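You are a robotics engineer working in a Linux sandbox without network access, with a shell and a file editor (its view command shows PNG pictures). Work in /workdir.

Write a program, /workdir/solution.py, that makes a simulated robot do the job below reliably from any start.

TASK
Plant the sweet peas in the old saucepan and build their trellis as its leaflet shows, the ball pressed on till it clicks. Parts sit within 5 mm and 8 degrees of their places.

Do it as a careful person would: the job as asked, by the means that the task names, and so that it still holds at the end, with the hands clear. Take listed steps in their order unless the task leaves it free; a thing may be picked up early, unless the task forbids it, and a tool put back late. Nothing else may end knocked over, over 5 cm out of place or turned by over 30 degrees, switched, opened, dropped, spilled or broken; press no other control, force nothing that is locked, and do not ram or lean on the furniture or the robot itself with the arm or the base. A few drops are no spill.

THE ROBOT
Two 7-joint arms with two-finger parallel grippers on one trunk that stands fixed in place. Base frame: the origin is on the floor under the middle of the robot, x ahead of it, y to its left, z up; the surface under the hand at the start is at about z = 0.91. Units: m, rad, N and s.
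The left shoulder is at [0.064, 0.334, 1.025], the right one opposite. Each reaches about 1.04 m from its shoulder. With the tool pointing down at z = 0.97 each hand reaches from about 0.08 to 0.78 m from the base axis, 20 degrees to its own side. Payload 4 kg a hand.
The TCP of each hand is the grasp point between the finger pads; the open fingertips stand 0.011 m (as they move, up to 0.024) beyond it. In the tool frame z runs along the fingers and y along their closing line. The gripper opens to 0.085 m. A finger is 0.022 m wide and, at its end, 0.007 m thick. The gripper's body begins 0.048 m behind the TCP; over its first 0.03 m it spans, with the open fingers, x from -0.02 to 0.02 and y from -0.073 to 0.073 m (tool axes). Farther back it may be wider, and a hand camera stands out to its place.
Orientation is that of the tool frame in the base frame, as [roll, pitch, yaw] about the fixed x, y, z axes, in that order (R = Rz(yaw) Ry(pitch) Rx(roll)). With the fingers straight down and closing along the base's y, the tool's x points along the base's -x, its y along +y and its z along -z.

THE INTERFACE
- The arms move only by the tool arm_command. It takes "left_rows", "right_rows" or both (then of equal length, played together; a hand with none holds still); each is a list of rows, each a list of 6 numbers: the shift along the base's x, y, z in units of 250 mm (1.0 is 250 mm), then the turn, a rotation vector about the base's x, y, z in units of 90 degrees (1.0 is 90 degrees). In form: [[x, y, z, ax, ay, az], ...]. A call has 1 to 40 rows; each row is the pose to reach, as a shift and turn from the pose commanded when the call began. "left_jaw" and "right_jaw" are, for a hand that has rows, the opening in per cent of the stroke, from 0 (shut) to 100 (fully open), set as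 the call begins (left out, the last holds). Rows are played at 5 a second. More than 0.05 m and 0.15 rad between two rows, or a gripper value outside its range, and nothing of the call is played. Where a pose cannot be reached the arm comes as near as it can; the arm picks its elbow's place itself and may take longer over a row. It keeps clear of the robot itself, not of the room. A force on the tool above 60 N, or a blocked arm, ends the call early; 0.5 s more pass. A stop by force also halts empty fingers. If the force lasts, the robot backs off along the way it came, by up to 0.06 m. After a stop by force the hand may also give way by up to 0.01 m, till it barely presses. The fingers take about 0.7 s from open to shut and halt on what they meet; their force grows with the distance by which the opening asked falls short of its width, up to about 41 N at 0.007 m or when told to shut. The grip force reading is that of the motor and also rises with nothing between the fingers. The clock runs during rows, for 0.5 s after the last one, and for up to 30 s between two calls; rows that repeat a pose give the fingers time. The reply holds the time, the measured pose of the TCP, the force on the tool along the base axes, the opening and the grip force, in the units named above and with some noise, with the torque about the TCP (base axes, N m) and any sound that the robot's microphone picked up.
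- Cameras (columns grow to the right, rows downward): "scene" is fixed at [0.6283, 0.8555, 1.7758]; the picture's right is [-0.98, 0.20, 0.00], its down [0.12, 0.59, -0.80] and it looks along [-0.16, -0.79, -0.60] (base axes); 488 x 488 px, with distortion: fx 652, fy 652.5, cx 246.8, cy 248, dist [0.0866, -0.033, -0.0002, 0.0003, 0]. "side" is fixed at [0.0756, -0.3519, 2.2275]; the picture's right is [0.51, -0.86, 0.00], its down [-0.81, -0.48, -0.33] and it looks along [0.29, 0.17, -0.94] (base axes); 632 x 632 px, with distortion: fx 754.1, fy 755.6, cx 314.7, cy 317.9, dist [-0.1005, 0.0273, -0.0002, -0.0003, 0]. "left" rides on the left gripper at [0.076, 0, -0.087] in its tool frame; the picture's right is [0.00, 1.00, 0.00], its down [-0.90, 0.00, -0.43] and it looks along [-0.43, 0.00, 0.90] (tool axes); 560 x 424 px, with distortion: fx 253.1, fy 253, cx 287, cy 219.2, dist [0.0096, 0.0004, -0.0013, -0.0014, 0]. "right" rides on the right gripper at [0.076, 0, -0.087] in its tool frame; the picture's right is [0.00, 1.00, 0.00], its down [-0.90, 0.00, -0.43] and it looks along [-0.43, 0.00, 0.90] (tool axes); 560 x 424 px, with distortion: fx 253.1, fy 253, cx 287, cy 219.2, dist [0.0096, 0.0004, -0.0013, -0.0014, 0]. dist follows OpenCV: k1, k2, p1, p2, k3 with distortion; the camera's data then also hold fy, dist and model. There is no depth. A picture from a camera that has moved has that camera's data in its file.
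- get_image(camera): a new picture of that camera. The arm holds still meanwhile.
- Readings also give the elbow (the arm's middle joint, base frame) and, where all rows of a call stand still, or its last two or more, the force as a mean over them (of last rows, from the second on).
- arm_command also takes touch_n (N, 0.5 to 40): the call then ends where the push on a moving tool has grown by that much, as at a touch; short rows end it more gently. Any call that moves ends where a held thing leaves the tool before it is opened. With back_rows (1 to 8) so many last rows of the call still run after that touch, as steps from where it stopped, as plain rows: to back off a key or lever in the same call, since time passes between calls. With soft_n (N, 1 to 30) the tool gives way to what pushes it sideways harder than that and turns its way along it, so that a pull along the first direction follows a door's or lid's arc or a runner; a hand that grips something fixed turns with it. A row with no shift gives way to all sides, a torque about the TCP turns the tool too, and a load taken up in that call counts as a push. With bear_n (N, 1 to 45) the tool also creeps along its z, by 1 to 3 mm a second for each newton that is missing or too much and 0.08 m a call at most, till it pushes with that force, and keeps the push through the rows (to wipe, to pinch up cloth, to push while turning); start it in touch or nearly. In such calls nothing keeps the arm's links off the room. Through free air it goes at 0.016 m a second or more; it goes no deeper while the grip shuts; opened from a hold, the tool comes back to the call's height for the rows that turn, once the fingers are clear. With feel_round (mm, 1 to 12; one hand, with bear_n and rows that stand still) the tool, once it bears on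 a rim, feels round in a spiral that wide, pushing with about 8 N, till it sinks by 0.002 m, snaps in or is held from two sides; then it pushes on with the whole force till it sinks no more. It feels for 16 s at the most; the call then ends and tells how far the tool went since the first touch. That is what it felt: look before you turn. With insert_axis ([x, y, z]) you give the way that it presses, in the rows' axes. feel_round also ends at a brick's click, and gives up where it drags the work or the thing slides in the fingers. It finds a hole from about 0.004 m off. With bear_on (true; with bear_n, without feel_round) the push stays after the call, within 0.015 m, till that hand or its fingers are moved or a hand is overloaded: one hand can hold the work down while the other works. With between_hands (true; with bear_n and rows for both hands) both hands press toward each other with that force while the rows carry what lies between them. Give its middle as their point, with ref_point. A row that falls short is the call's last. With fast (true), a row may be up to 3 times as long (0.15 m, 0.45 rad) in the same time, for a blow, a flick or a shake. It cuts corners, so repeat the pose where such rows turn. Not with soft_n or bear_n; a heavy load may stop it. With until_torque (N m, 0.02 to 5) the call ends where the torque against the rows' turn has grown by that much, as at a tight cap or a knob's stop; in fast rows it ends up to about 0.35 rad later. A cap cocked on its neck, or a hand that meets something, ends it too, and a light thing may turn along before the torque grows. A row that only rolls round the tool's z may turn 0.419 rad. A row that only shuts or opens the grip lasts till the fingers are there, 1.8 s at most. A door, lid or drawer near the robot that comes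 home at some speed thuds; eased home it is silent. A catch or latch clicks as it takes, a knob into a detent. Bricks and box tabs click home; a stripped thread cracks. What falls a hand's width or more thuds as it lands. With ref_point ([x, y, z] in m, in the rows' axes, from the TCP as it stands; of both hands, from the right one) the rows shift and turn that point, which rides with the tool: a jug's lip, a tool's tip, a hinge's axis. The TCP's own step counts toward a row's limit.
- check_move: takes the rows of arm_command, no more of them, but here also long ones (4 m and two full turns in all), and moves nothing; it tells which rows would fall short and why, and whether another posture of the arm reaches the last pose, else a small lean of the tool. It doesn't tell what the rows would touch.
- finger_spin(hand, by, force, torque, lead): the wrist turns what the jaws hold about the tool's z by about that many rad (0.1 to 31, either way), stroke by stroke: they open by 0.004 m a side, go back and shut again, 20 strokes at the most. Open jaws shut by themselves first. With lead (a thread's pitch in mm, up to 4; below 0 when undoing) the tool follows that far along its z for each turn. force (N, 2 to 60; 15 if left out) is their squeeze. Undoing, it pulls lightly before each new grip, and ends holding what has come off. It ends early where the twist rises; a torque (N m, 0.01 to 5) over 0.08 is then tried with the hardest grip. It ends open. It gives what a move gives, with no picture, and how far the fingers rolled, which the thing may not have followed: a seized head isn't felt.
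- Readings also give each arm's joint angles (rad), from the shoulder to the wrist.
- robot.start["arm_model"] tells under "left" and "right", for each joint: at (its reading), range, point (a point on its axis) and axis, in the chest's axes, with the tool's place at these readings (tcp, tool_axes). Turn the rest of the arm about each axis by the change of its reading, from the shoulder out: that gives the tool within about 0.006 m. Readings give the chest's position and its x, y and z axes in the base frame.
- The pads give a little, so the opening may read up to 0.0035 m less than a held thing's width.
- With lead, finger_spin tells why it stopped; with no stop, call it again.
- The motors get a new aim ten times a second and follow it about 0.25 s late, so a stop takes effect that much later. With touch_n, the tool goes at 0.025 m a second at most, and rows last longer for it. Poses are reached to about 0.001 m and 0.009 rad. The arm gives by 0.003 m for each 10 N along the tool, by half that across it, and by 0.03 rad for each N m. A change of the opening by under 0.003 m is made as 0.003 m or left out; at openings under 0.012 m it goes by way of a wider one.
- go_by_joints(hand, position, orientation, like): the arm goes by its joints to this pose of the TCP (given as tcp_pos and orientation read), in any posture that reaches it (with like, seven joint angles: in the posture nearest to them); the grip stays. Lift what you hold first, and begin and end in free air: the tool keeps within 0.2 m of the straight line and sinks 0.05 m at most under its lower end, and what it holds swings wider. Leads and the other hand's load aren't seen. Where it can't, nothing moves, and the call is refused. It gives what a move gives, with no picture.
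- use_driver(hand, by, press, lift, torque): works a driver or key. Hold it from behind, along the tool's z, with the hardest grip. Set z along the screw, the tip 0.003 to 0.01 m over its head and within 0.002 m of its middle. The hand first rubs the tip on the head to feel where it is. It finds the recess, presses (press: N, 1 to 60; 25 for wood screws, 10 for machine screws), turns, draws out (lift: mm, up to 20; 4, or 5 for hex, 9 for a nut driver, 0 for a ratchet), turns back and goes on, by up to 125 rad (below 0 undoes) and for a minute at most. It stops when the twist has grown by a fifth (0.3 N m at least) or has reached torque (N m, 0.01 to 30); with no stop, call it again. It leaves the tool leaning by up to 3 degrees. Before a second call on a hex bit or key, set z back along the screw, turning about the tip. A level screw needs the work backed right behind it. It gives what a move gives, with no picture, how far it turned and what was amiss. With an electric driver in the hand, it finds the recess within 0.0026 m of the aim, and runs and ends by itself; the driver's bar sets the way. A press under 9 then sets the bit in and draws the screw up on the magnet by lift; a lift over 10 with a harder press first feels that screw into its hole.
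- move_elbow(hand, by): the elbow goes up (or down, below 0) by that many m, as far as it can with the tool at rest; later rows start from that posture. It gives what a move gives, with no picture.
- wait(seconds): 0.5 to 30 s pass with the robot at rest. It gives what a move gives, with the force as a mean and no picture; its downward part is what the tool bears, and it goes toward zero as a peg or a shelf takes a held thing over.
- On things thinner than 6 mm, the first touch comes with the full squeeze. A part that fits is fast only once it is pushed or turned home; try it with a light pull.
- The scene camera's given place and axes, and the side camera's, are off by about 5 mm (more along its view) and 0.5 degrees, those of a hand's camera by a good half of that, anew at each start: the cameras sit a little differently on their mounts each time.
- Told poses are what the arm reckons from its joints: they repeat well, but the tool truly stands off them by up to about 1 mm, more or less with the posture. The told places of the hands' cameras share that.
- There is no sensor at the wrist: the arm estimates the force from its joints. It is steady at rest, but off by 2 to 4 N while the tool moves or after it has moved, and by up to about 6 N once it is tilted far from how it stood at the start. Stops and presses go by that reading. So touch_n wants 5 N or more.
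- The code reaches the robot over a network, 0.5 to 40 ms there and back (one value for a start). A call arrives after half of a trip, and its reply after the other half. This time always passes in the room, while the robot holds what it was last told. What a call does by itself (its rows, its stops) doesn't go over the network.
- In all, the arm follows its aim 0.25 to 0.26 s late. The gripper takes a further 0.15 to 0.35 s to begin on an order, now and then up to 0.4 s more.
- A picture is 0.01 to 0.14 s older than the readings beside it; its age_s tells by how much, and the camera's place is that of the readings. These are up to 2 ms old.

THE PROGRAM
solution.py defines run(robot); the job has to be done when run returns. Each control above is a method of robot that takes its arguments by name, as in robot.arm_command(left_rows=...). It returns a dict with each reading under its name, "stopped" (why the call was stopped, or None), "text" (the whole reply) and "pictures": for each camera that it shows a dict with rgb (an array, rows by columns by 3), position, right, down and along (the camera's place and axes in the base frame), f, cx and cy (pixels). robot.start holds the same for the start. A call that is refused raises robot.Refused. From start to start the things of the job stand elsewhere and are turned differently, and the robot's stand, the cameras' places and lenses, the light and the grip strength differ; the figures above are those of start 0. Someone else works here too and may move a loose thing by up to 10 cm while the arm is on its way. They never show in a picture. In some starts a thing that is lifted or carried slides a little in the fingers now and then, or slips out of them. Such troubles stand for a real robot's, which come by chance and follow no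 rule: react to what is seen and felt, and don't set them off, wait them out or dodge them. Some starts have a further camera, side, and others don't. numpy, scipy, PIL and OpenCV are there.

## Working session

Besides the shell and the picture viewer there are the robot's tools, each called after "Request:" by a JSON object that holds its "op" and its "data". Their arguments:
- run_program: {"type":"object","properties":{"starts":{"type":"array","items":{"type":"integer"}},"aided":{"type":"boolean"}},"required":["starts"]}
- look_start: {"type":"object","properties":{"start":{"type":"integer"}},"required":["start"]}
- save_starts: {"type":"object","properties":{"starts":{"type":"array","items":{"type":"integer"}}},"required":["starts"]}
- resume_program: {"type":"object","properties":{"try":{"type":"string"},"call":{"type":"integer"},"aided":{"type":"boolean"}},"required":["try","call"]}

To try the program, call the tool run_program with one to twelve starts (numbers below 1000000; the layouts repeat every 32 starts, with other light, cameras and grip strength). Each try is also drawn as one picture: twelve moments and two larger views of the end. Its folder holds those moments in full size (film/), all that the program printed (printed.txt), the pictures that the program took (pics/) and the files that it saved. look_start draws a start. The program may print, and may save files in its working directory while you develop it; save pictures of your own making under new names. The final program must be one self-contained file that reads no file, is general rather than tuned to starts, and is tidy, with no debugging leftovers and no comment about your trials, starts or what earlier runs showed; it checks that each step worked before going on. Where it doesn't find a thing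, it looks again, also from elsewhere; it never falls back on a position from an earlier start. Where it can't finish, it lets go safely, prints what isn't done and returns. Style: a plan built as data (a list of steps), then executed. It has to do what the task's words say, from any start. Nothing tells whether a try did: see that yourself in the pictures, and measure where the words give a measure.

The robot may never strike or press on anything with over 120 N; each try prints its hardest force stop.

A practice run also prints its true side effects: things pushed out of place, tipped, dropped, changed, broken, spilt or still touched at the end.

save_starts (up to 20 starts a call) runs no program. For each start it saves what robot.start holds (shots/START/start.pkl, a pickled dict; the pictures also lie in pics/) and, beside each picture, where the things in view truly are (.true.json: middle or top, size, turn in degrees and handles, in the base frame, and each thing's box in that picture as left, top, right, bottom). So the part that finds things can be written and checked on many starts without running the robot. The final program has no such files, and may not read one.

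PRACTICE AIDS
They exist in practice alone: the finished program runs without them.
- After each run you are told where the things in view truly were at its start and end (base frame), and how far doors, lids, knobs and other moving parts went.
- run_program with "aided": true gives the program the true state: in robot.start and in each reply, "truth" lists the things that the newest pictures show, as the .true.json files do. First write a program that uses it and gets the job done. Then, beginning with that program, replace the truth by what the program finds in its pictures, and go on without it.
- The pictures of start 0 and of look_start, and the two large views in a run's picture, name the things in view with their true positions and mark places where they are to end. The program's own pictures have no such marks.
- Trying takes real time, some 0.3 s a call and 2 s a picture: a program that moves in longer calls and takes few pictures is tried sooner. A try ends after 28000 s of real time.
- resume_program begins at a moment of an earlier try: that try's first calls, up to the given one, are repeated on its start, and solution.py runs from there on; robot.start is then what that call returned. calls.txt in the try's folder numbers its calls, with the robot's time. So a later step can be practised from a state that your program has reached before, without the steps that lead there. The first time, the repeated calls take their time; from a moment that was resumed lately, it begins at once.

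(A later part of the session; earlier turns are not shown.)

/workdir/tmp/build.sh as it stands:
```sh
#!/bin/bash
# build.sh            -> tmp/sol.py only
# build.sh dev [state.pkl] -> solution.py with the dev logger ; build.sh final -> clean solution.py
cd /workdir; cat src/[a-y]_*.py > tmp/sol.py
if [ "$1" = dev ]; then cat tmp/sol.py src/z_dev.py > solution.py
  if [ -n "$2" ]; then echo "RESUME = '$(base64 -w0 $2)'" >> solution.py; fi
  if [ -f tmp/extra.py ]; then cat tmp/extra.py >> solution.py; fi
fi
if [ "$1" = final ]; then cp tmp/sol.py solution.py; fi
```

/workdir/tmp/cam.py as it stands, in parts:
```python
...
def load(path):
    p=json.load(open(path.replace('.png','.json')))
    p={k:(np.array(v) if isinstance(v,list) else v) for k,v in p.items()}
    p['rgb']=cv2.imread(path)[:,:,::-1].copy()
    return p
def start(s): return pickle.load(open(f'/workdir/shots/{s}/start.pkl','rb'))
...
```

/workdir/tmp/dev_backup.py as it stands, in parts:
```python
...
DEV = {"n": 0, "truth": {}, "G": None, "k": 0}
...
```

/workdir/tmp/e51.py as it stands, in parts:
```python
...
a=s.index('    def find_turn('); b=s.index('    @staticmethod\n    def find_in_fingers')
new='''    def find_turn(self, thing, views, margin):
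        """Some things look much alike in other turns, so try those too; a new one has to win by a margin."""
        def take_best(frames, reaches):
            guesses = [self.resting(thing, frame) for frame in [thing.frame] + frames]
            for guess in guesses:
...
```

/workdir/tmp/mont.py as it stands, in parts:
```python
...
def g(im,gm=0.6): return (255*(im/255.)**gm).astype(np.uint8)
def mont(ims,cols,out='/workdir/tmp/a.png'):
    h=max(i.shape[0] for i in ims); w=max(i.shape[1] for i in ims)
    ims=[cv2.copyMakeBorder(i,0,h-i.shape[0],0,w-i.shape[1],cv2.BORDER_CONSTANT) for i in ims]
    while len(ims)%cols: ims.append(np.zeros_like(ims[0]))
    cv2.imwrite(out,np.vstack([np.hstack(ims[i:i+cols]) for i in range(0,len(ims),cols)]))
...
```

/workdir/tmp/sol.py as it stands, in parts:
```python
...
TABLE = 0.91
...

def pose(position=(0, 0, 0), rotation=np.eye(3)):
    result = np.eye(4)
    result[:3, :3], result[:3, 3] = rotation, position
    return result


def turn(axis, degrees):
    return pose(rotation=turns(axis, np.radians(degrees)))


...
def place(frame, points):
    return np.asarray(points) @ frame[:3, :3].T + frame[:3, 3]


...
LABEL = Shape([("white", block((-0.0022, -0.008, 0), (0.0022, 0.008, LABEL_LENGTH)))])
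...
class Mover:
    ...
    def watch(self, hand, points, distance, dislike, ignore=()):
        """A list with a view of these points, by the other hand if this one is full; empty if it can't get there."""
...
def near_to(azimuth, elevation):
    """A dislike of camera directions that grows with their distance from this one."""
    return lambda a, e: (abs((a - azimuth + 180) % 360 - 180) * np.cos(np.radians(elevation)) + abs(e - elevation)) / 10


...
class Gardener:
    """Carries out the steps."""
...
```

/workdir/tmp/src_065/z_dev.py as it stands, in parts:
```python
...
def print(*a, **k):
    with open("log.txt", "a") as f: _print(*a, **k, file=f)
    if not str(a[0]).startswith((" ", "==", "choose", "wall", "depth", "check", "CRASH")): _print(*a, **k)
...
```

Request:
{"op": "run_program", "data": {"starts": [2016,2019,2021,2024,2026,2029,2031,2034,2037,2040,2043,2044]}}

```text
start 2016: the program ran to its end; ended at 663 s after 460 calls; force stops 0; side effects: none; picture: runs/065_start2016/film.png
truly, at the start (base frame, m): old red saucepan middle [0.496, -0.034, 0.962], turned -85.0 degrees; white trellis hoop middle [0.315, -0.342, 0.918], turned 177.0 degrees; sweet pea seedling middle [0.304, -0.021, 0.951], turned -93.0 degrees; blue trellis hoop middle [0.561, 0.131, 0.918], turned -73.0 degrees; sweet pea seedling middle [0.334, -0.111, 0.951], turned -55.0 degrees; beaded cane middle [0.477, -0.391, 1.06], turned -77.0 degrees; sweet pea label middle [0.487, -0.44, 0.962], turned -77.0 degrees; sweet pea seedling middle [0.33, -0.203, 0.951], turned -175.0 degrees; beaded cane middle [0.466, -0.342, 1.06], turned -77.0 degrees; beaded cane middle [0.455, -0.293, 1.06], turned -77.0 degrees; green trellis dome middle [0.34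, 0.119, 0.948], turned -83.0 degrees; yellow ball finial middle [0.265, -0.224, 0.925], turned -154.0 degrees; cane rack middle [0.471, -0.366, 0.93], turned -77.0 degrees; trellis leaflet middle [0.766, -0.06, 1.043], turned -90.0 degrees; small pink saucer middle [0.602, 0.33, 0.919], turned -90.0 degrees; bare succulent middle [0.722, 0.27, 0.945], turned -90.0 degrees
truly, at the end (base frame, m): old red saucepan middle [0.496, -0.034, 0.962], turned -85.0 degrees; white trellis hoop middle [0.503, -0.099, 1.156], turned -85.0 degrees; sweet pea seedling middle [0.462, -0.103, 0.991], turned -114.0 degrees; blue trellis hoop middle [0.504, -0.1, 1.083], turned -83.0 degrees; sweet pea seedling middle [0.518, -0.064, 0.991], turned -64.0 degrees; beaded cane middle [0.474, -0.157, 1.07], turned -55.0 degrees; sweet pea seedling middle [0.525, -0.132, 0.991], turned 169.0 degrees; beaded cane middle [0.464, -0.047, 1.07], turned -25.0 degrees; beaded cane middle [0.565, -0.094, 1.07], turned -41.0 degrees; green trellis dome middle [0.494, -0.114, 1.237], turned 155.0 degrees; yellow ball finial middle [0.5, -0.099, 1.283], turned -168.0 degrees; trellis leaflet middle [0.766, -0.06, 1.043], turned -90.0 degrees
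Step 'slide on the blue hoop': the blue hoop has slid in the fingers.
The dome is not where it was; looking for it.
All steps are done.

start 2019: the program ran to its end; ended at 638 s after 446 calls; force stops 0; side effects: none; picture: runs/065_start2019/film.png
truly, at the start (base frame, m): old red saucepan middle [0.502, -0.125, 0.962], turned -90.0 degrees; white trellis hoop middle [0.422, -0.47, 0.918], turned -4.0 degrees; sweet pea seedling middle [0.351, -0.118, 0.951], turned -86.0 degrees; blue trellis hoop middle [0.61, -0.015, 0.918], turned -85.0 degrees; sweet pea seedling middle [0.327, -0.217, 0.951], turned -157.0 degrees; beaded cane middle [0.592, -0.47, 1.06], turned -69.0 degrees; sweet pea label middle [0.61, -0.516, 0.962], turned -69.0 degrees; sweet pea seedling middle [0.36, -0.3, 0.951], turned -1.0 degrees; beaded cane middle [0.575, -0.423, 1.06], turned -69.0 degrees; beaded cane middle [0.557, -0.376, 1.06], turned -69.0 degrees; green trellis dome middle [0.447, 0.062, 0.948], turned -81.0 degrees; yellow ball finial middle [0.471, -0.323, 0.925], turned -20.0 degrees; cane rack middle [0.583, -0.446, 0.93], turned -69.0 degrees
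truly, at the end (base frame, m): old red saucepan middle [0.502, -0.125, 0.962], turned -90.0 degrees; white trellis hoop middle [0.501, -0.192, 1.156], turned 150.0 degrees; sweet pea seedling middle [0.522, -0.154, 0.991], turned -108.0 degrees; blue trellis hoop middle [0.505, -0.19, 1.083], turned -90.0 degrees; sweet pea seedling middle [0.522, -0.224, 0.991], turned -173.0 degrees; beaded cane middle [0.47, -0.245, 1.07], turned -44.0 degrees; sweet pea seedling middle [0.461, -0.191, 0.991], turned 5.0 degrees; beaded cane middle [0.47, -0.135, 1.07], turned -30.0 degrees; beaded cane middle [0.566, -0.19, 1.07], turned -46.0 degrees; green trellis dome middle [0.518, -0.19, 1.237], turned -90.0 degrees; yellow ball finial middle [0.502, -0.189, 1.283], turned -107.0 degrees
All steps are done.

start 2021: the program ran to its end; ended at 667 s after 470 calls; force stops 0; side effects: none; picture: runs/065_start2021/film.png
truly, at the start (base frame, m): old red saucepan middle [0.452, -0.025, 0.962], turned -90.0 degrees; white trellis hoop middle [0.312, -0.413, 0.918], turned 140.0 degrees; sweet pea seedling middle [0.317, -0.019, 0.951], turned -56.0 degrees; blue trellis hoop middle [0.545, 0.13, 0.918], turned -92.0 degrees; sweet pea seedling middle [0.433, -0.223, 0.951], turned -115.0 degrees; beaded cane middle [0.544, -0.367, 1.06], turned -97.0 degrees; sweet pea label middle [0.538, -0.417, 0.962], turned -97.0 degrees; sweet pea seedling middle [0.279, -0.164, 0.951], turned 176.0 degrees; beaded cane middle [0.55, -0.318, 1.06], turned -97.0 degrees; beaded cane middle [0.556, -0.268, 1.06], turned -97.0 degrees; green trellis dome middle [0.338, 0.099, 0.948], turned -89.0 degrees; yellow ball finial middle [0.453, -0.29, 0.925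], turned -161.0 degrees; cane rack middle [0.547, -0.343, 0.93], turned -97.0 degrees
truly, at the end (base frame, m): old red saucepan middle [0.452, -0.025, 0.962], turned -90.0 degrees; white trellis hoop middle [0.454, -0.09, 1.156], turned -90.0 degrees; sweet pea seedling middle [0.472, -0.125, 0.991], turned -83.0 degrees; blue trellis hoop middle [0.455, -0.092, 1.083], turned -89.0 degrees; sweet pea seedling middle [0.471, -0.054, 0.991], turned -90.0 degrees; beaded cane middle [0.42, -0.146, 1.07], turned -44.0 degrees; sweet pea label middle [0.389, -0.126, 0.998], turned -90.0 degrees; sweet pea seedling middle [0.411, -0.091, 0.991], turned 180.0 degrees; beaded cane middle [0.42, -0.035, 1.07], turned -46.0 degrees; beaded cane middle [0.516, -0.09, 1.07], turned -76.0 degrees; green trellis dome middle [0.444, -0.104, 1.237], turned 149.0 degrees; yellow ball finial middle [0.452, -0.09, 1.283], turned -136.0 degrees
The ball is not where it was; looking for it.
Step 'press on the ball': the ball has slid in the fingers.
All steps are done.

start 2024: the program ran to its end; ended at 598 s after 427 calls; force stops 0; side effects: none; picture: runs/065_start2024/film.png
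truly, at the start (base frame, m): old red saucepan middle [0.502, -0.025, 0.962], turned -90.0 degrees; white trellis hoop middle [0.407, -0.336, 0.918], turned 80.0 degrees; sweet pea seedling middle [0.357, -0.02, 0.951], turned -90.0 degrees; blue trellis hoop middle [0.568, 0.167, 0.918], turned -67.0 degrees; sweet pea seedling middle [0.345, -0.165, 0.951], turned -44.0 degrees; beaded cane middle [0.596, -0.355, 1.06], turned -86.0 degrees; sweet pea label middle [0.599, -0.405, 0.962], turned -86.0 degrees; sweet pea seedling middle [0.639, -0.152, 0.951], turned 47.0 degrees; beaded cane middle [0.592, -0.305, 1.06], turned -86.0 degrees; beaded cane middle [0.589, -0.255, 1.06], turned -86.0 degrees; green trellis dome middle [0.4, 0.087, 0.948], turned -89.0 degrees; yellow ball finial middle [0.354, -0.097, 0.925], turned -170.0 degrees; cane rack middle [0.594, -0.33, 0.93], turned -86.0 degrees
truly, at the end (base frame, m): old red saucepan middle [0.502, -0.025, 0.962], turned -90.0 degrees; white trellis hoop middle [0.501, -0.092, 1.156], turned 150.0 degrees; sweet pea seedling middle [0.523, -0.124, 0.991], turned -106.0 degrees; blue trellis hoop middle [0.505, -0.091, 1.083], turned -90.0 degrees; sweet pea seedling middle [0.462, -0.09, 0.991], turned -45.0 degrees; beaded cane middle [0.47, -0.145, 1.07], turned -61.0 degrees; sweet pea label middle [0.438, -0.126, 0.998], turned -91.0 degrees; sweet pea seedling middle [0.522, -0.056, 0.991], turned 59.0 degrees; beaded cane middle [0.47, -0.035, 1.07], turned -44.0 degrees; beaded cane middle [0.566, -0.09, 1.07], turned -61.0 degrees; green trellis dome middle [0.518, -0.091, 1.237], turned -91.0 degrees; yellow ball finial middle [0.502, -0.091, 1.283], turned 173.0 degrees
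All steps are done.

start 2026: the program ran to its end; ended at 605 s after 443 calls; force stops 0; side effects: none; picture: runs/065_start2026/film.png
truly, at the start (base frame, m): old red saucepan middle [0.502, -0.125, 0.962], turned -90.0 degrees; white trellis hoop middle [0.414, -0.44, 0.918], turned -90.0 degrees; sweet pea seedling middle [0.652, -0.218, 0.951], turned 3.0 degrees; blue trellis hoop middle [0.612, 0.031, 0.918], turned -85.0 degrees; sweet pea seedling middle [0.346, -0.241, 0.951], turned -6.0 degrees; beaded cane middle [0.588, -0.471, 1.06], turned -102.0 degrees; sweet pea label middle [0.577, -0.52, 0.962], turned -102.0 degrees; sweet pea seedling middle [0.355, -0.327, 0.951], turned 26.0 degrees; beaded cane middle [0.598, -0.422, 1.06], turned -102.0 degrees; beaded cane middle [0.609, -0.374, 1.06], turned -102.0 degrees; green trellis dome middle [0.393, 0.021, 0.948], turned -90.0 degrees; yellow ball finial middle [0.491, -0.556, 0.925], turned 23.0 degrees; cane rack middle [0.593, -0.447, 0.93], turned -102.0 degrees; small pink saucer middle [0.652, 0.23, 0.919], turned -90.0 degrees; trellis leaflet middle [0.813, -0.161, 1.043], turned -90.0 degrees; bare succulent middle [0.772, 0.17, 0.945], turned -90.0 degrees
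truly, at the end (base frame, m): old red saucepan middle [0.502, -0.125, 0.962], turned -90.0 degrees; white trellis hoop middle [0.501, -0.188, 1.156], turned 30.0 degrees; sweet pea seedling middle [0.52, -0.156, 0.991], turned 20.0 degrees; blue trellis hoop middle [0.505, -0.191, 1.083], turned -89.0 degrees; sweet pea seedling middle [0.522, -0.224, 0.991], turned -9.0 degrees; beaded cane middle [0.47, -0.246, 1.07], turned -75.0 degrees; sweet pea label middle [0.438, -0.226, 0.997], turned -90.0 degrees; sweet pea seedling middle [0.462, -0.191, 0.991], turned 46.0 degrees; beaded cane middle [0.47, -0.135, 1.07], turned -75.0 degrees; beaded cane middle [0.566, -0.19, 1.07], turned -75.0 degrees; green trellis dome middle [0.518, -0.189, 1.237], turned -89.0 degrees; yellow ball finial middle [0.502, -0.19, 1.283], turned 145.0 degrees; trellis leaflet middle [0.813, -0.161, 1.043], turned -90.0 degrees
All steps are done.

start 2029: the program ran to its end; ended at 683 s after 487 calls; force stops 0; side effects: none; picture: runs/065_start2029/film.png
truly, at the start (base frame, m): old red saucepan middle [0.452, -0.025, 0.962], turned -90.0 degrees; white trellis hoop middle [0.337, -0.381, 0.918], turned 130.0 degrees; sweet pea seedling middle [0.318, -0.013, 0.951], turned -100.0 degrees; blue trellis hoop middle [0.571, 0.116, 0.918], turned -92.0 degrees; sweet pea seedling middle [0.589, -0.173, 0.951], turned 146.0 degrees; beaded cane middle [0.539, -0.362, 1.06], turned -100.0 degrees; sweet pea label middle [0.53, -0.411, 0.962], turned -100.0 degrees; sweet pea seedling middle [0.336, -0.23, 0.951], turned 1.0 degrees; beaded cane middle [0.548, -0.313, 1.06], turned -100.0 degrees; beaded cane middle [0.556, -0.263, 1.06], turned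 -100.0 degrees; green trellis dome middle [0.392, 0.16, 0.948], turned -100.0 degrees; yellow ball finial middle [0.312, -0.137, 0.925], turned -46.0 degrees; cane rack middle [0.543, -0.337, 0.93], turned -100.0 degrees; trellis leaflet middle [0.766, -0.06, 1.043], turned -90.0 degrees
truly, at the end (base frame, m): old red saucepan middle [0.452, -0.025, 0.962], turned -90.0 degrees; white trellis hoop middle [0.454, -0.09, 1.156], turned -90.0 degrees; sweet pea seedling middle [0.472, -0.055, 0.991], turned -120.0 degrees; blue trellis hoop middle [0.457, -0.089, 1.083], turned -89.0 degrees; sweet pea seedling middle [0.473, -0.124, 0.991], turned 160.0 degrees; beaded cane middle [0.42, -0.146, 1.07], turned -60.0 degrees; sweet pea label middle [0.389, -0.126, 0.998], turned -91.0 degrees; sweet pea seedling middle [0.413, -0.09, 0.991], turned 14.0 degrees; beaded cane middle [0.42, -0.035, 1.07], turned -30.0 degrees; beaded cane middle [0.516, -0.09, 1.07], turned -75.0 degrees; green trellis dome middle [0.468, -0.091, 1.237], turned -90.0 degrees; yellow ball finial middle [0.452, -0.091, 1.283], turned -155.0 degrees; trellis leaflet middle [0.766, -0.06, 1.043], turned -90.0 degrees
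Step 'stand cane 3 in its ferrule': the saucepan needed another look.
The dome is not where it was; looking for it.
All steps are done.

start 2031: the program ran to its end; ended at 570 s after 420 calls; force stops 0; side effects: none; picture: runs/065_start2031/film.png
truly, at the start (base frame, m): old red saucepan middle [0.476, -0.077, 0.962], turned -91.0 degrees; white trellis hoop middle [0.34, -0.435, 0.918], turned -164.0 degrees; sweet pea seedling middle [0.293, -0.07, 0.951], turned -93.0 degrees; blue trellis hoop middle [0.529, 0.117, 0.918], turned -103.0 degrees; sweet pea seedling middle [0.331, -0.273, 0.951], turned -63.0 degrees; beaded cane middle [0.554, -0.423, 1.06], turned -121.0 degrees; sweet pea label middle [0.528, -0.466, 0.962], turned -121.0 degrees; sweet pea seedling middle [0.614, -0.214, 0.951], turned -168.0 degrees; beaded cane middle [0.579, -0.38, 1.06], turned -121.0 degrees; beaded cane middle [0.605, -0.337, 1.06], turned -121.0 degrees; green trellis dome middle [0.347, 0.06, 0.948], turned -95.0 degrees; yellow ball finial middle [0.265, -0.288, 0.925], turned -99.0 degrees; cane rack middle [0.567, -0.401, 0.93], turned -121.0 degrees
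truly, at the end (base frame, m): old red saucepan middle [0.476, -0.077, 0.962], turned -91.0 degrees; white trellis hoop middle [0.477, -0.143, 1.156], turned -91.0 degrees; sweet pea seedling middle [0.434, -0.142, 0.991], turned -121.0 degrees; blue trellis hoop middle [0.479, -0.144, 1.083], turned -90.0 degrees; sweet pea seedling middle [0.493, -0.178, 0.991], turned -47.0 degrees; beaded cane middle [0.442, -0.198, 1.07], turned -105.0 degrees; sweet pea label middle [0.411, -0.177, 0.997], turned -91.0 degrees; sweet pea seedling middle [0.494, -0.107, 0.991], turned -155.0 degrees; beaded cane middle [0.444, -0.087, 1.07], turned -76.0 degrees; beaded cane middle [0.539, -0.143, 1.07], turned -106.0 degrees; green trellis dome middle [0.491, -0.143, 1.237], turned -91.0 degrees; yellow ball finial middle [0.475, -0.143, 1.283], turned -166.0 degrees
Step 'slide on the blue hoop': the blue hoop has slid in the fingers.
All steps are done.

start 2034: the program ran to its end; ended at 604 s after 428 calls; force stops 0; side effects: none; picture: runs/065_start2034/film.png
truly, at the start (base frame, m): old red saucepan middle [0.452, -0.025, 0.962], turned -90.0 degrees; white trellis hoop middle [0.345, -0.286, 0.918], turned -92.0 degrees; sweet pea seedling middle [0.285, -0.078, 0.951], turned 38.0 degrees; blue trellis hoop middle [0.527, 0.161, 0.918], turned -75.0 degrees; sweet pea seedling middle [0.609, -0.092, 0.951], turned -57.0 degrees; beaded cane middle [0.519, -0.359, 1.06], turned -91.0 degrees; sweet pea label middle [0.518, -0.409, 0.962], turned -91.0 degrees; sweet pea seedling middle [0.324, -0.167, 0.951], turned 3.0 degrees; beaded cane middle [0.519, -0.309, 1.06], turned -91.0 degrees; beaded cane middle [0.52, -0.259,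 1.06], turned -91.0 degrees; green trellis dome middle [0.335, 0.126, 0.948], turned -91.0 degrees; yellow ball finial middle [0.606, -0.332, 0.925], turned 119.0 degrees; cane rack middle [0.519, -0.334, 0.93], turned -91.0 degrees; small pink saucer middle [0.602, 0.33, 0.919], turned -90.0 degrees
truly, at the end (base frame, m): old red saucepan middle [0.452, -0.025, 0.962], turned -90.0 degrees; white trellis hoop middle [0.451, -0.092, 1.156], turned 150.0 degrees; sweet pea seedling middle [0.414, -0.089, 0.991], turned 23.0 degrees; blue trellis hoop middle [0.456, -0.091, 1.083], turned -90.0 degrees; sweet pea seedling middle [0.472, -0.125, 0.991], turned -54.0 degrees; beaded cane middle [0.42, -0.146, 1.07], turned -75.0 degrees; sweet pea label middle [0.389, -0.125, 0.998], turned -90.0 degrees; sweet pea seedling middle [0.473, -0.054, 0.991], turned 1.0 degrees; beaded cane middle [0.42, -0.035, 1.07], turned -61.0 degrees; beaded cane middle [0.516, -0.09, 1.07], turned -60.0 degrees; green trellis dome middle [0.468, -0.09, 1.237], turned -90.0 degrees; yellow ball finial middle [0.452, -0.09, 1.283], turned -127.0 degrees
All steps are done.

start 2037: the program ran to its end; ended at 603 s after 433 calls; force stops 0; side effects: none; picture: runs/065_start2037/film.png
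truly, at the start (base frame, m): old red saucepan middle [0.502, -0.075, 0.962], turned -90.0 degrees; white trellis hoop middle [0.371, -0.367, 0.918], turned 174.0 degrees; sweet pea seedling middle [0.362, -0.071, 0.951], turned -92.0 degrees; blue trellis hoop middle [0.611, 0.108, 0.918], turned -78.0 degrees; sweet pea seedling middle [0.643, -0.257, 0.951], turned -111.0 degrees; beaded cane middle [0.524, -0.437, 1.06], turned -99.0 degrees; sweet pea label middle [0.516, -0.486, 0.962], turned -99.0 degrees; sweet pea seedling middle [0.644, -0.334, 0.951], turned -145.0 degrees; beaded cane middle [0.532, -0.388, 1.06], turned -99.0 degrees; beaded cane middle [0.54, -0.338, 1.06], turned -99.0 degrees; green trellis dome middle [0.392, 0.063, 0.948], turned -88.0 degrees; yellow ball finial middle [0.332, -0.225, 0.925], turned 77.0 degrees; cane rack middle [0.528, -0.412, 0.93], turned -99.0 degrees; trellis leaflet middle [0.816, -0.11, 1.043], turned -90.0 degrees; small pink saucer middle [0.652, 0.28, 0.919], turned -90.0 degrees
truly, at the end (base frame, m): old red saucepan middle [0.502, -0.075, 0.962], turned -90.0 degrees; white trellis hoop middle [0.504, -0.14, 1.156], turned -90.0 degrees; sweet pea seedling middle [0.522, -0.105, 0.991], turned -112.0 degrees; blue trellis hoop middle [0.505, -0.14, 1.083], turned -90.0 degrees; sweet pea seedling middle [0.522, -0.174, 0.991], turned -96.0 degrees; beaded cane middle [0.47, -0.195, 1.07], turned -60.0 degrees; sweet pea label middle [0.439, -0.175, 0.998], turned -91.0 degrees; sweet pea seedling middle [0.462, -0.139, 0.991], turned -119.0 degrees; beaded cane middle [0.47, -0.084, 1.07], turned -45.0 degrees; beaded cane middle [0.566, -0.14, 1.07], turned -75.0 degrees; green trellis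 dome middle [0.518, -0.14, 1.237], turned -91.0 degrees; yellow ball finial middle [0.502, -0.14, 1.283], turned -170.0 degrees; small pink saucer middle [0.652, 0.28, 0.919], turned -90.0 degrees; bare succulent middle [0.772, 0.22, 0.945], turned -90.0 degrees
All steps are done.

start 2040: the program ran to its end; ended at 604 s after 440 calls; force stops 0; side effects: none; picture: runs/065_start2040/film.png
truly, at the start (base frame, m): old red saucepan middle [0.5, -0.045, 0.962], turned -89.0 degrees; white trellis hoop middle [0.351, -0.352, 0.918], turned -111.0 degrees; sweet pea seedling middle [0.307, -0.02, 0.951], turned -90.0 degrees; blue trellis hoop middle [0.529, 0.162, 0.918], turned -73.0 degrees; sweet pea seedling middle [0.34, -0.098, 0.951], turned 167.0 degrees; beaded cane middle [0.512, -0.345, 1.06], turned -90.0 degrees; sweet pea label middle [0.512, -0.395, 0.962], turned -90.0 degrees; sweet pea seedling middle [0.665, -0.316, 0.951], turned 155.0 degrees; beaded cane middle [0.512, -0.295, 1.06], turned -90.0 degrees; beaded cane middle [0.512, -0.245, 1.06], turned -90.0 degrees; green trellis dome middle [0.346, 0.12, 0.948], turned -87.0 degrees; yellow ball finial middle [0.354, -0.159, 0.925], turned 100.0 degrees; cane rack middle [0.512, -0.32, 0.93], turned -90.0 degrees
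truly, at the end (base frame, m): old red saucepan middle [0.5, -0.045, 0.962], turned -89.0 degrees; white trellis hoop middle [0.5, -0.113, 1.156], turned 151.0 degrees; sweet pea seedling middle [0.521, -0.145, 0.991], turned -121.0 degrees; blue trellis hoop middle [0.504, -0.111, 1.083], turned -89.0 degrees; sweet pea seedling middle [0.519, -0.076, 0.991], turned 150.0 degrees; beaded cane middle [0.47, -0.167, 1.07], turned -75.0 degrees; sweet pea label middle [0.437, -0.148, 0.998], turned -89.0 degrees; sweet pea seedling middle [0.46, -0.111, 0.991], turned -172.0 degrees; beaded cane middle [0.468, -0.056, 1.07], turned -60.0 degrees; beaded cane middle [0.565, -0.109, 1.07], turned -73.0 degrees; green trellis dome middle [0.493, -0.124, 1.237], turned 152.0 degrees; yellow ball finial middle [0.501, -0.11, 1.283], turned -168.0 degrees
All steps are done.

start 2043: the program ran to its end; ended at 589 s after 432 calls; force stops 0; side effects: none; picture: runs/065_start2043/film.png
truly, at the start (base frame, m): old red saucepan middle [0.502, -0.075, 0.962], turned -90.0 degrees; white trellis hoop middle [0.41, -0.477, 0.918], turned 15.0 degrees; sweet pea seedling middle [0.409, -0.276, 0.951], turned -149.0 degrees; blue trellis hoop middle [0.619, 0.04, 0.918], turned -99.0 degrees; sweet pea seedling middle [0.343, -0.117, 0.951], turned -129.0 degrees; beaded cane middle [0.584, -0.377, 1.06], turned -114.0 degrees; sweet pea label middle [0.564, -0.423, 0.962], turned -114.0 degrees; sweet pea seedling middle [0.326, -0.236, 0.951], turned -51.0 degrees; beaded cane middle [0.604, -0.332, 1.06], turned -114.0 degrees; beaded cane middle [0.624, -0.286, 1.06], turned -114.0 degrees; green trellis dome middle [0.442, 0.104, 0.948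], turned -77.0 degrees; yellow ball finial middle [0.405, -0.341, 0.925], turned -24.0 degrees; cane rack middle [0.594, -0.354, 0.93], turned -114.0 degrees; small pink saucer middle [0.652, 0.28, 0.919], turned -90.0 degrees; bare succulent middle [0.772, 0.22, 0.945], turned -90.0 degrees; trellis leaflet middle [0.816, -0.11, 1.043], turned -90.0 degrees
truly, at the end (base frame, m): old red saucepan middle [0.502, -0.075, 0.962], turned -90.0 degrees; white trellis hoop middle [0.501, -0.142, 1.156], turned 150.0 degrees; sweet pea seedling middle [0.523, -0.175, 0.991], turned -134.0 degrees; blue trellis hoop middle [0.506, -0.14, 1.083], turned -90.0 degrees; sweet pea seedling middle [0.522, -0.105, 0.991], turned -133.0 degrees; beaded cane middle [0.47, -0.196, 1.07], turned -90.0 degrees; sweet pea label middle [0.438, -0.175, 0.997], turned -90.0 degrees; sweet pea seedling middle [0.463, -0.14, 0.991], turned -48.0 degrees; beaded cane middle [0.47, -0.085, 1.07], turned -75.0 degrees; beaded cane middle [0.566, -0.14, 1.07], turned -91.0 degrees; green trellis dome middle [0.518, -0.139, 1.237], turned -90.0 degrees; yellow ball finial middle [0.502, -0.139, 1.283], turned -137.0 degrees
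All steps are done.

start 2044: the program ran to its end; ended at 646 s after 447 calls; force stops 0; side effects: none; picture: runs/065_start2044/film.png
truly, at the start (base frame, m): old red saucepan middle [0.452, -0.025, 0.962], turned -90.0 degrees; white trellis hoop middle [0.369, -0.351, 0.918], turned -94.0 degrees; sweet pea seedling middle [0.293, -0.021, 0.951], turned -35.0 degrees; blue trellis hoop middle [0.552, 0.13, 0.918], turned -88.0 degrees; sweet pea seedling middle [0.279, -0.167, 0.951], turned -99.0 degrees; beaded cane middle [0.575, -0.346, 1.06], turned -73.0 degrees; sweet pea label middle [0.589, -0.394, 0.962], turned -74.0 degrees; sweet pea seedling middle [0.616, -0.146, 0.951], turned 61.0 degrees; beaded cane middle [0.561, -0.298, 1.06], turned -73.0 degrees; beaded cane middle [0.547, -0.25, 1.06], turned -73.0 degrees; green trellis dome middle [0.384, 0.155, 0.948], turned -80.0 degrees; yellow ball finial middle [0.348, -0.224, 0.925], turned -33.0 degrees; trellis leaflet middle [0.766, -0.06, 1.043], turned -90.0 degrees; cane rack middle [0.568, -0.322, 0.93], turned -74.0 degrees; small pink saucer middle [0.602, 0.33, 0.919], turned -90.0 degrees; bare succulent middle [0.722, 0.27, 0.945], turned -90.0 degrees
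truly, at the end (base frame, m): old red saucepan middle [0.452, -0.025, 0.962], turned -90.0 degrees; white trellis hoop middle [0.451, -0.088, 1.156], turned 30.0 degrees; sweet pea seedling middle [0.471, -0.054, 0.991], turned -52.0 degrees; blue trellis hoop middle [0.455, -0.09, 1.083], turned -90.0 degrees; sweet pea seedling middle [0.412, -0.092, 0.991], turned -100.0 degrees; beaded cane middle [0.42, -0.145, 1.07], turned -59.0 degrees; sweet pea label middle [0.388, -0.127, 0.998], turned -91.0 degrees; sweet pea seedling middle [0.471, -0.124, 0.991], turned 76.0 degrees; beaded cane middle [0.42, -0.035, 1.07], turned -31.0 degrees; beaded cane middle [0.516, -0.09, 1.07], turned -46.0 degrees; green trellis dome middle [0.467, -0.09, 1.237], turned -90.0 degrees; yellow ball finial middle [0.451, -0.09, 1.283], turned -153.0 degrees; small pink saucer middle [0.602, 0.33, 0.919], turned -90.0 degrees; bare succulent middle [0.722, 0.27, 0.945], turned -90.0 degrees
All steps are done.
```

View /workdir/runs/065_start2016/film.png

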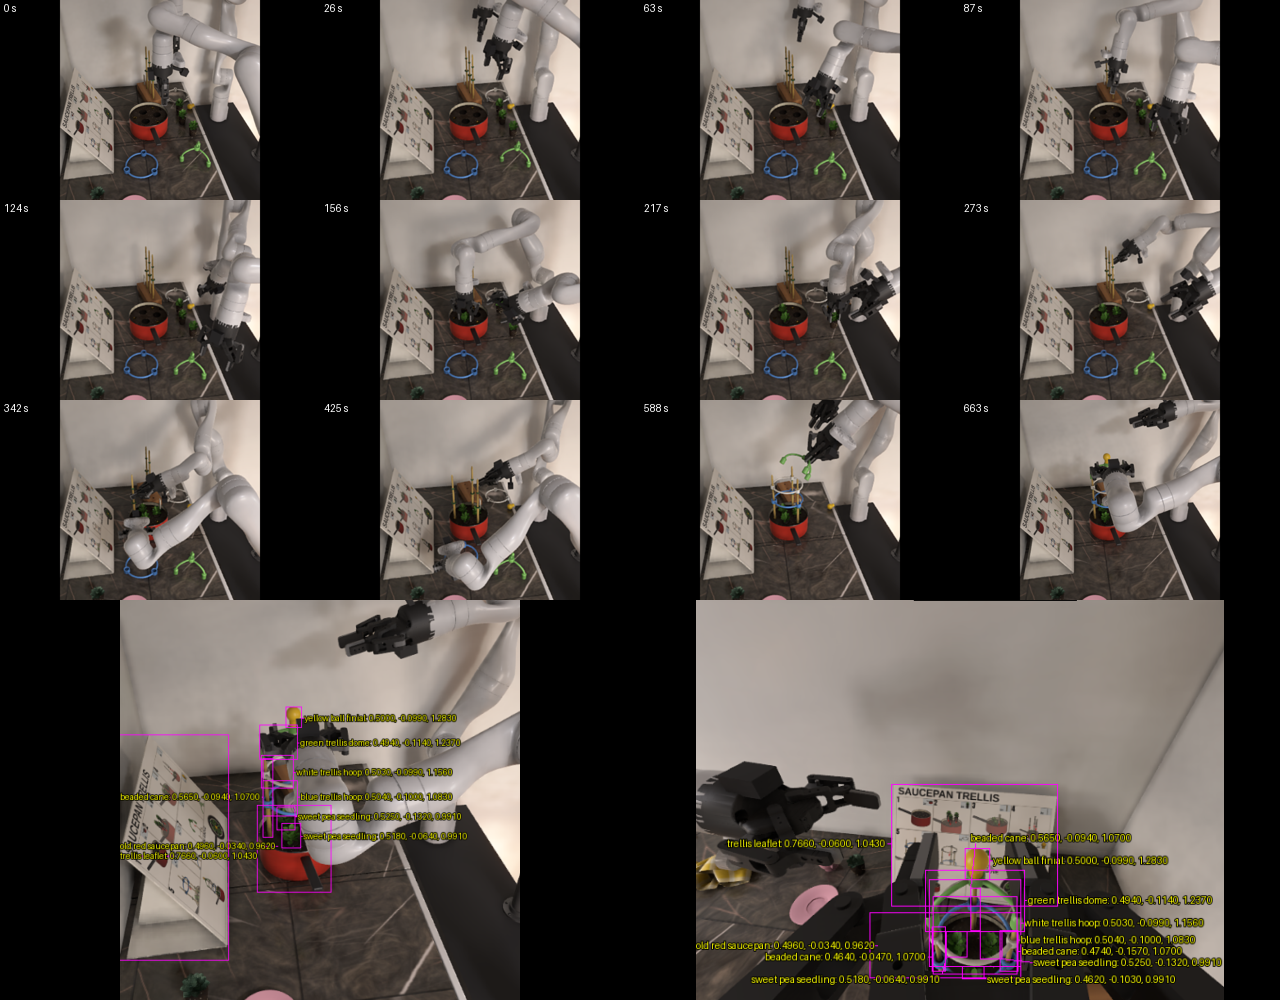

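```bash
cd /workdir; for s in 2016 2019; do ls runs/065_start$s; ls runs/065_start$s/pics | grep png | tail -8 | paste -sd' '; ls runs/065_start$s/film | paste -sd' '; done; grep -il "snap\|click" runs/065_start*/*.txt | head -20; tail -22 runs/065_start2016/calls.txt | cut -c1-200
```

```text
calls.txt
film
film.png
pics
printed.txt
solution.py
483_right.png 488_right.png 494_left.png 495_right.png 497_left.png 498_right.png 506_left.png 507_right.png
00_0s.png 01_26s.png 02_63s.png 03_87s.png 04_124s.png 05_156s.png 06_217s.png 07_273s.png 08_342s.png 09_425s.png 10_588s.png 11_663s.png
calls.txt
film
film.png
pics
printed.txt
solution.py
468_right.png 471_right.png 481_left.png 482_right.png 484_left.png 485_right.png 492_left.png 493_right.png
00_0s.png 01_28s.png 02_63s.png 03_87s.png 04_111s.png 05_151s.png 06_210s.png 07_262s.png 08_324s.png 09_402s.png 10_558s.png 11_638s.png
439 636.4 s go_by_joints
440 637.7 s go_by_joints
441 637.7 s get_image
442 639.0 s go_by_joints
443 640.3 s go_by_joints
444 642.1 s arm_command
445 645.3 s go_by_joints
446 648.0 s go_by_joints
447 648.0 s get_image
448 648.1 s get_image
449 649.6 s arm_command
450 649.6 s get_image
451 649.7 s get_image
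452 651.0 s arm_command
453 653.5 s arm_command
454 656.5 s arm_command
455 657.2 s arm_command
456 658.4 s arm_command
457 660.9 s arm_command
458 660.9 s get_image
459 661.0 s get_image
460 663.4 s go_by_joints
```

```bash
cd /workdir; python - <<'E'
import glob,json,numpy as np,cv2
rows=[]
for s,pan,yaw in ((2016,(0.5005,-0.099),5),(2019,(0.502,-0.190),0)):
    c,sn=np.cos(np.radians(yaw)),np.sin(np.radians(yaw)); R=np.array([[c,-sn,0],[sn,c,0],[0,0,1]])
    base=np.array([*pan,0.91])
    box=np.array([[-0.0638,-0.036+y,z] for y,z in ((-.008,.075),(.008,.075),(.008,.135),(-.008,.135))])@R.T+base
    tiles=[]
    for f in sorted(glob.glob(f'runs/065_start{s}/pics/*.png'))[::-1]:
        try: j=json.load(open(f[:-4]+'.json'))
        except Exception as e: continue
        j=j.get('camera',j) if isinstance(j.get('camera'),dict) else j
        A=np.array([j['right'],j['down'],j['along']]); l=(box-j['position'])@A.T
        if l[:,2].min()<0.05: continue
        uv=l[:,:2]/l[:,2:]*j['f']+[j['cx'],j['cy']]
        im=cv2.imread(f); m=uv.mean(0).astype(int)
        if not(45<m[0]<im.shape[1]-45 and 45<m[1]<im.shape[0]-45): continue
        t=cv2.resize(im[m[1]-45:m[1]+45,m[0]-45:m[0]+45],(270,270),interpolation=cv2.INTER_CUBIC)
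        if t.mean()<45: continue
        for p in (uv-m+45)*3: cv2.circle(t,tuple(np.round(p+1).astype(int)),2,(255,0,255),-1)
        cv2.putText(t,f'{s} '+f.split('/')[-1][:-4],(3,14),0,0.5,(0,255,255),1); tiles.append(t)
        if len(tiles)==8: break
    while len(tiles)<8: tiles.append(np.zeros((270,270,3),np.uint8))
    rows+= [np.hstack(tiles[:4]),np.hstack(tiles[4:])]
cv2.imwrite('tmp/a.png',np.vstack(rows))
E
```

```text
(no output)
```

View /workdir/tmp/a.png

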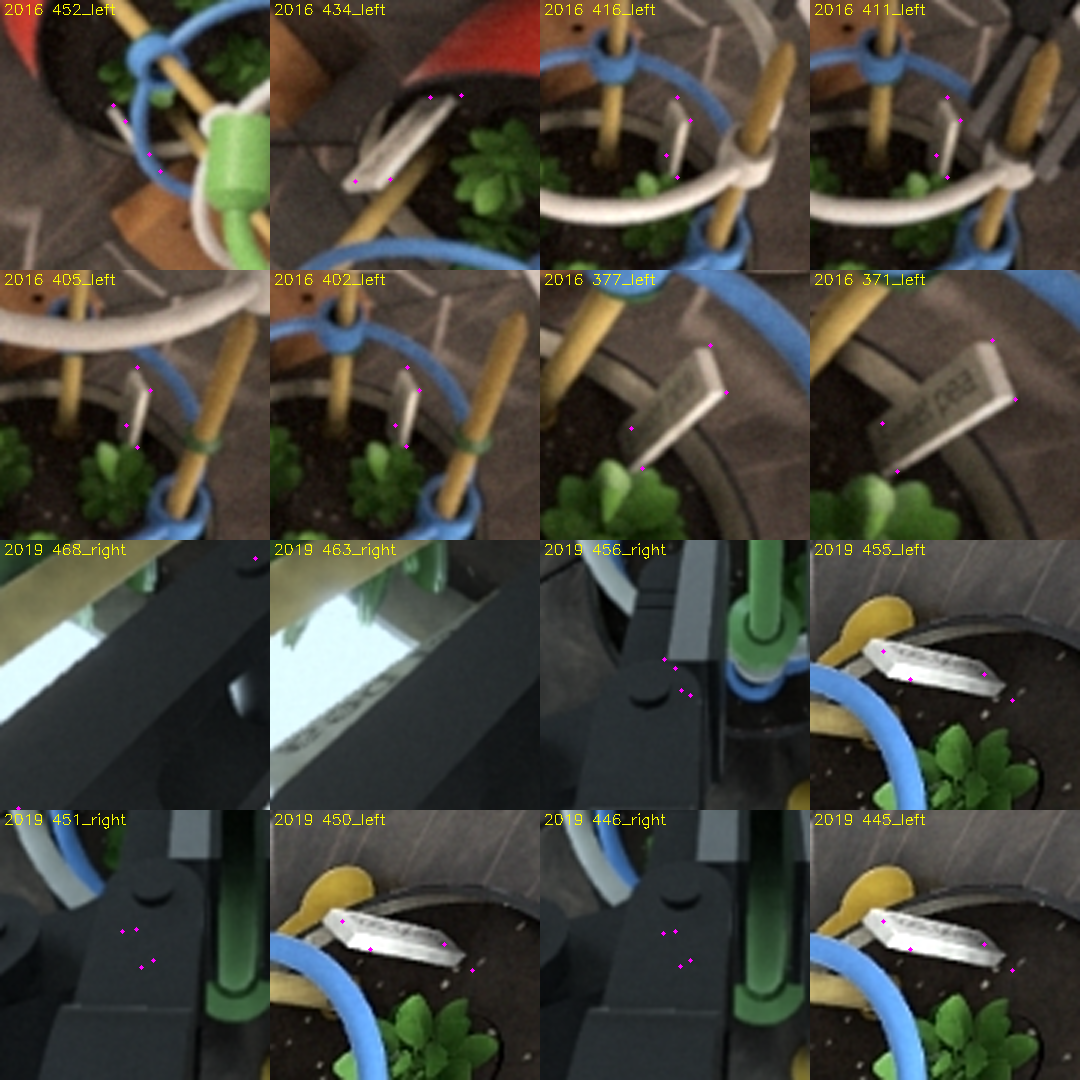

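```bash
cd /workdir; tail -1 runs/065_start2019/calls.txt; tail -1 runs/065_start2016/calls.txt; cat tmp/sol.py > solution.py; cat >> solution.py <<'E'


# DEV ONLY
def run(robot):
    import pickle, base64
    y = robot.start["t"]
    centre, yaw = ((0.502, -0.190), 0) if y < 650 else ((0.5005, -0.099), 5)
    g = Gardener(robot)
    g.room.floor, g.room.wall, g.room.back = TABLE, -0.5, 0.64
    g.pan.frame = pose((*centre, TABLE)) @ turn(Z, yaw)
    free = {}
    for step in g.steps:
        part = next(p for p in step.parts if p.frame is None)
        part.frame = g.pan.frame @ step.seat
    label = next(t for t in g.room.things if t.shape is LABEL)
    views = g.mover.watch("right", place(label.frame, 0.07 * Z), 0.25, near_to(200, 40), [label])
    print(len(views))
E
python - <<'E'
import pickle; d=pickle.load(open('/workdir/shots/0/start.pkl','rb')); print([k for k in d.keys()])
E
```

```text
446 637.8 s go_by_joints
460 663.4 s go_by_joints
['stopped', 'text', 't', 'left_tcp_pos', 'left_orientation', 'left_wrist_force', 'left_ft_torque', 'left_width', 'left_grip_force', 'left_joint angles', 'left_elbow', 'right_tcp_pos', 'right_orientation', 'right_wrist_force', 'right_ft_torque', 'right_width', 'right_grip_force', 'right_joint angles', 'right_elbow', 'chest position', 'chest axes', 'pictures', 'arm_model']
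```

Request:
{"op": "resume_program", "data": {"try": "065_start2019", "call": 446, "aided": true}}

```text
start 2019: the program ran to its end; ended at 643 s after 4 calls; force stops 0; side effects: none; picture: runs/066_start2019/film.png
truly, at the start (base frame, m): old red saucepan middle [0.502, -0.125, 0.962], turned -90.0 degrees; white trellis hoop middle [0.422, -0.47, 0.918], turned -4.0 degrees; sweet pea seedling middle [0.351, -0.118, 0.951], turned -86.0 degrees; blue trellis hoop middle [0.61, -0.015, 0.918], turned -85.0 degrees; sweet pea seedling middle [0.327, -0.217, 0.951], turned -157.0 degrees; beaded cane middle [0.592, -0.47, 1.06], turned -69.0 degrees; sweet pea label middle [0.61, -0.516, 0.962], turned -69.0 degrees; sweet pea seedling middle [0.36, -0.3, 0.951], turned -1.0 degrees; beaded cane middle [0.575, -0.423, 1.06], turned -69.0 degrees; beaded cane middle [0.557, -0.376, 1.06], turned -69.0 degrees; green trellis dome middle [0.447, 0.062, 0.948], turned -81.0 degrees; yellow ball finial middle [0.471, -0.323, 0.925], turned -20.0 degrees; cane rack middle [0.583, -0.446, 0.93], turned -69.0 degrees
truly, at the end (base frame, m): old red saucepan middle [0.502, -0.125, 0.962], turned -90.0 degrees; white trellis hoop middle [0.501, -0.192, 1.156], turned 150.0 degrees; sweet pea seedling middle [0.522, -0.154, 0.991], turned -108.0 degrees; blue trellis hoop middle [0.505, -0.19, 1.083], turned -90.0 degrees; sweet pea seedling middle [0.522, -0.224, 0.991], turned -173.0 degrees; beaded cane middle [0.47, -0.245, 1.07], turned -44.0 degrees; sweet pea label middle [0.438, -0.227, 0.997], turned -89.0 degrees; sweet pea seedling middle [0.461, -0.191, 0.991], turned 5.0 degrees; beaded cane middle [0.47, -0.135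, 1.07], turned -30.0 degrees; beaded cane middle [0.566, -0.19, 1.07], turned -46.0 degrees; green trellis dome middle [0.518, -0.19, 1.237], turned -90.0 degrees; yellow ball finial middle [0.502, -0.189, 1.283], turned -107.0 degrees; cane rack middle [0.582, -0.446, 0.93], turned -69.0 degrees
1
```

Request:
{"op": "resume_program", "data": {"try": "065_start2016", "call": 460, "aided": true}}

```text
start 2016: the program ran to its end; ended at 672 s after 5 calls; force stops 0; side effects: none; picture: runs/067_start2016/film.png
truly, at the start (base frame, m): old red saucepan middle [0.496, -0.034, 0.962], turned -85.0 degrees; white trellis hoop middle [0.315, -0.342, 0.918], turned 177.0 degrees; sweet pea seedling middle [0.304, -0.021, 0.951], turned -93.0 degrees; blue trellis hoop middle [0.561, 0.131, 0.918], turned -73.0 degrees; sweet pea seedling middle [0.334, -0.111, 0.951], turned -55.0 degrees; beaded cane middle [0.477, -0.391, 1.06], turned -77.0 degrees; sweet pea label middle [0.487, -0.44, 0.962], turned -77.0 degrees; sweet pea seedling middle [0.33, -0.203, 0.951], turned -175.0 degrees; beaded cane middle [0.466, -0.342, 1.06], turned -77.0 degrees; beaded cane middle [0.455, -0.293, 1.06], turned -77.0 degrees; green trellis dome middle [0.34, 0.119, 0.948], turned -83.0 degrees; yellow ball finial middle [0.265, -0.224, 0.925], turned -154.0 degrees; cane rack middle [0.471, -0.366, 0.93], turned -77.0 degrees; trellis leaflet middle [0.766, -0.06, 1.043], turned -90.0 degrees; small pink saucer middle [0.602, 0.33, 0.919], turned -90.0 degrees; bare succulent middle [0.722, 0.27, 0.945], turned -90.0 degrees
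truly, at the end (base frame, m): old red saucepan middle [0.496, -0.034, 0.962], turned -85.0 degrees; white trellis hoop middle [0.503, -0.099, 1.156], turned -85.0 degrees; sweet pea seedling middle [0.462, -0.103, 0.991], turned -114.0 degrees; blue trellis hoop middle [0.504, -0.1, 1.083], turned -83.0 degrees; sweet pea seedling middle [0.518, -0.064, 0.991], turned -64.0 degrees; beaded cane middle [0.474, -0.157, 1.07], turned -55.0 degrees; sweet pea label middle [0.441, -0.141, 0.998], turned -84.0 degrees; sweet pea seedling middle [0.525, -0.132, 0.991], turned 169.0 degrees; beaded cane middle [0.464, -0.047, 1.07], turned -25.0 degrees; beaded cane middle [0.565, -0.094, 1.07], turned -41.0 degrees; green trellis dome middle [0.494, -0.114, 1.237], turned 155.0 degrees; yellow ball finial middle [0.5, -0.099, 1.283], turned -168.0 degrees; cane rack middle [0.47, -0.367, 0.93], turned -77.0 degrees; trellis leaflet middle [0.766, -0.06, 1.043], turned -90.0 degrees
1
```

```bash
cd /workdir; bash tmp/build.sh final; md5sum solution.py runs/065_start2016/solution.py; grep -c "DEV ONLY" solution.py; grep -c total tmp/f1.txt tmp/f2.txt; grep -h "TROUBLE\|Error" tmp/f1.txt tmp/f2.txt | head
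```

```text
3d97447630d258194e55278e6c5e7bd5  solution.py
3d97447630d258194e55278e6c5e7bd5  runs/065_start2016/solution.py
0
tmp/f1.txt:16
tmp/f2.txt:16
```

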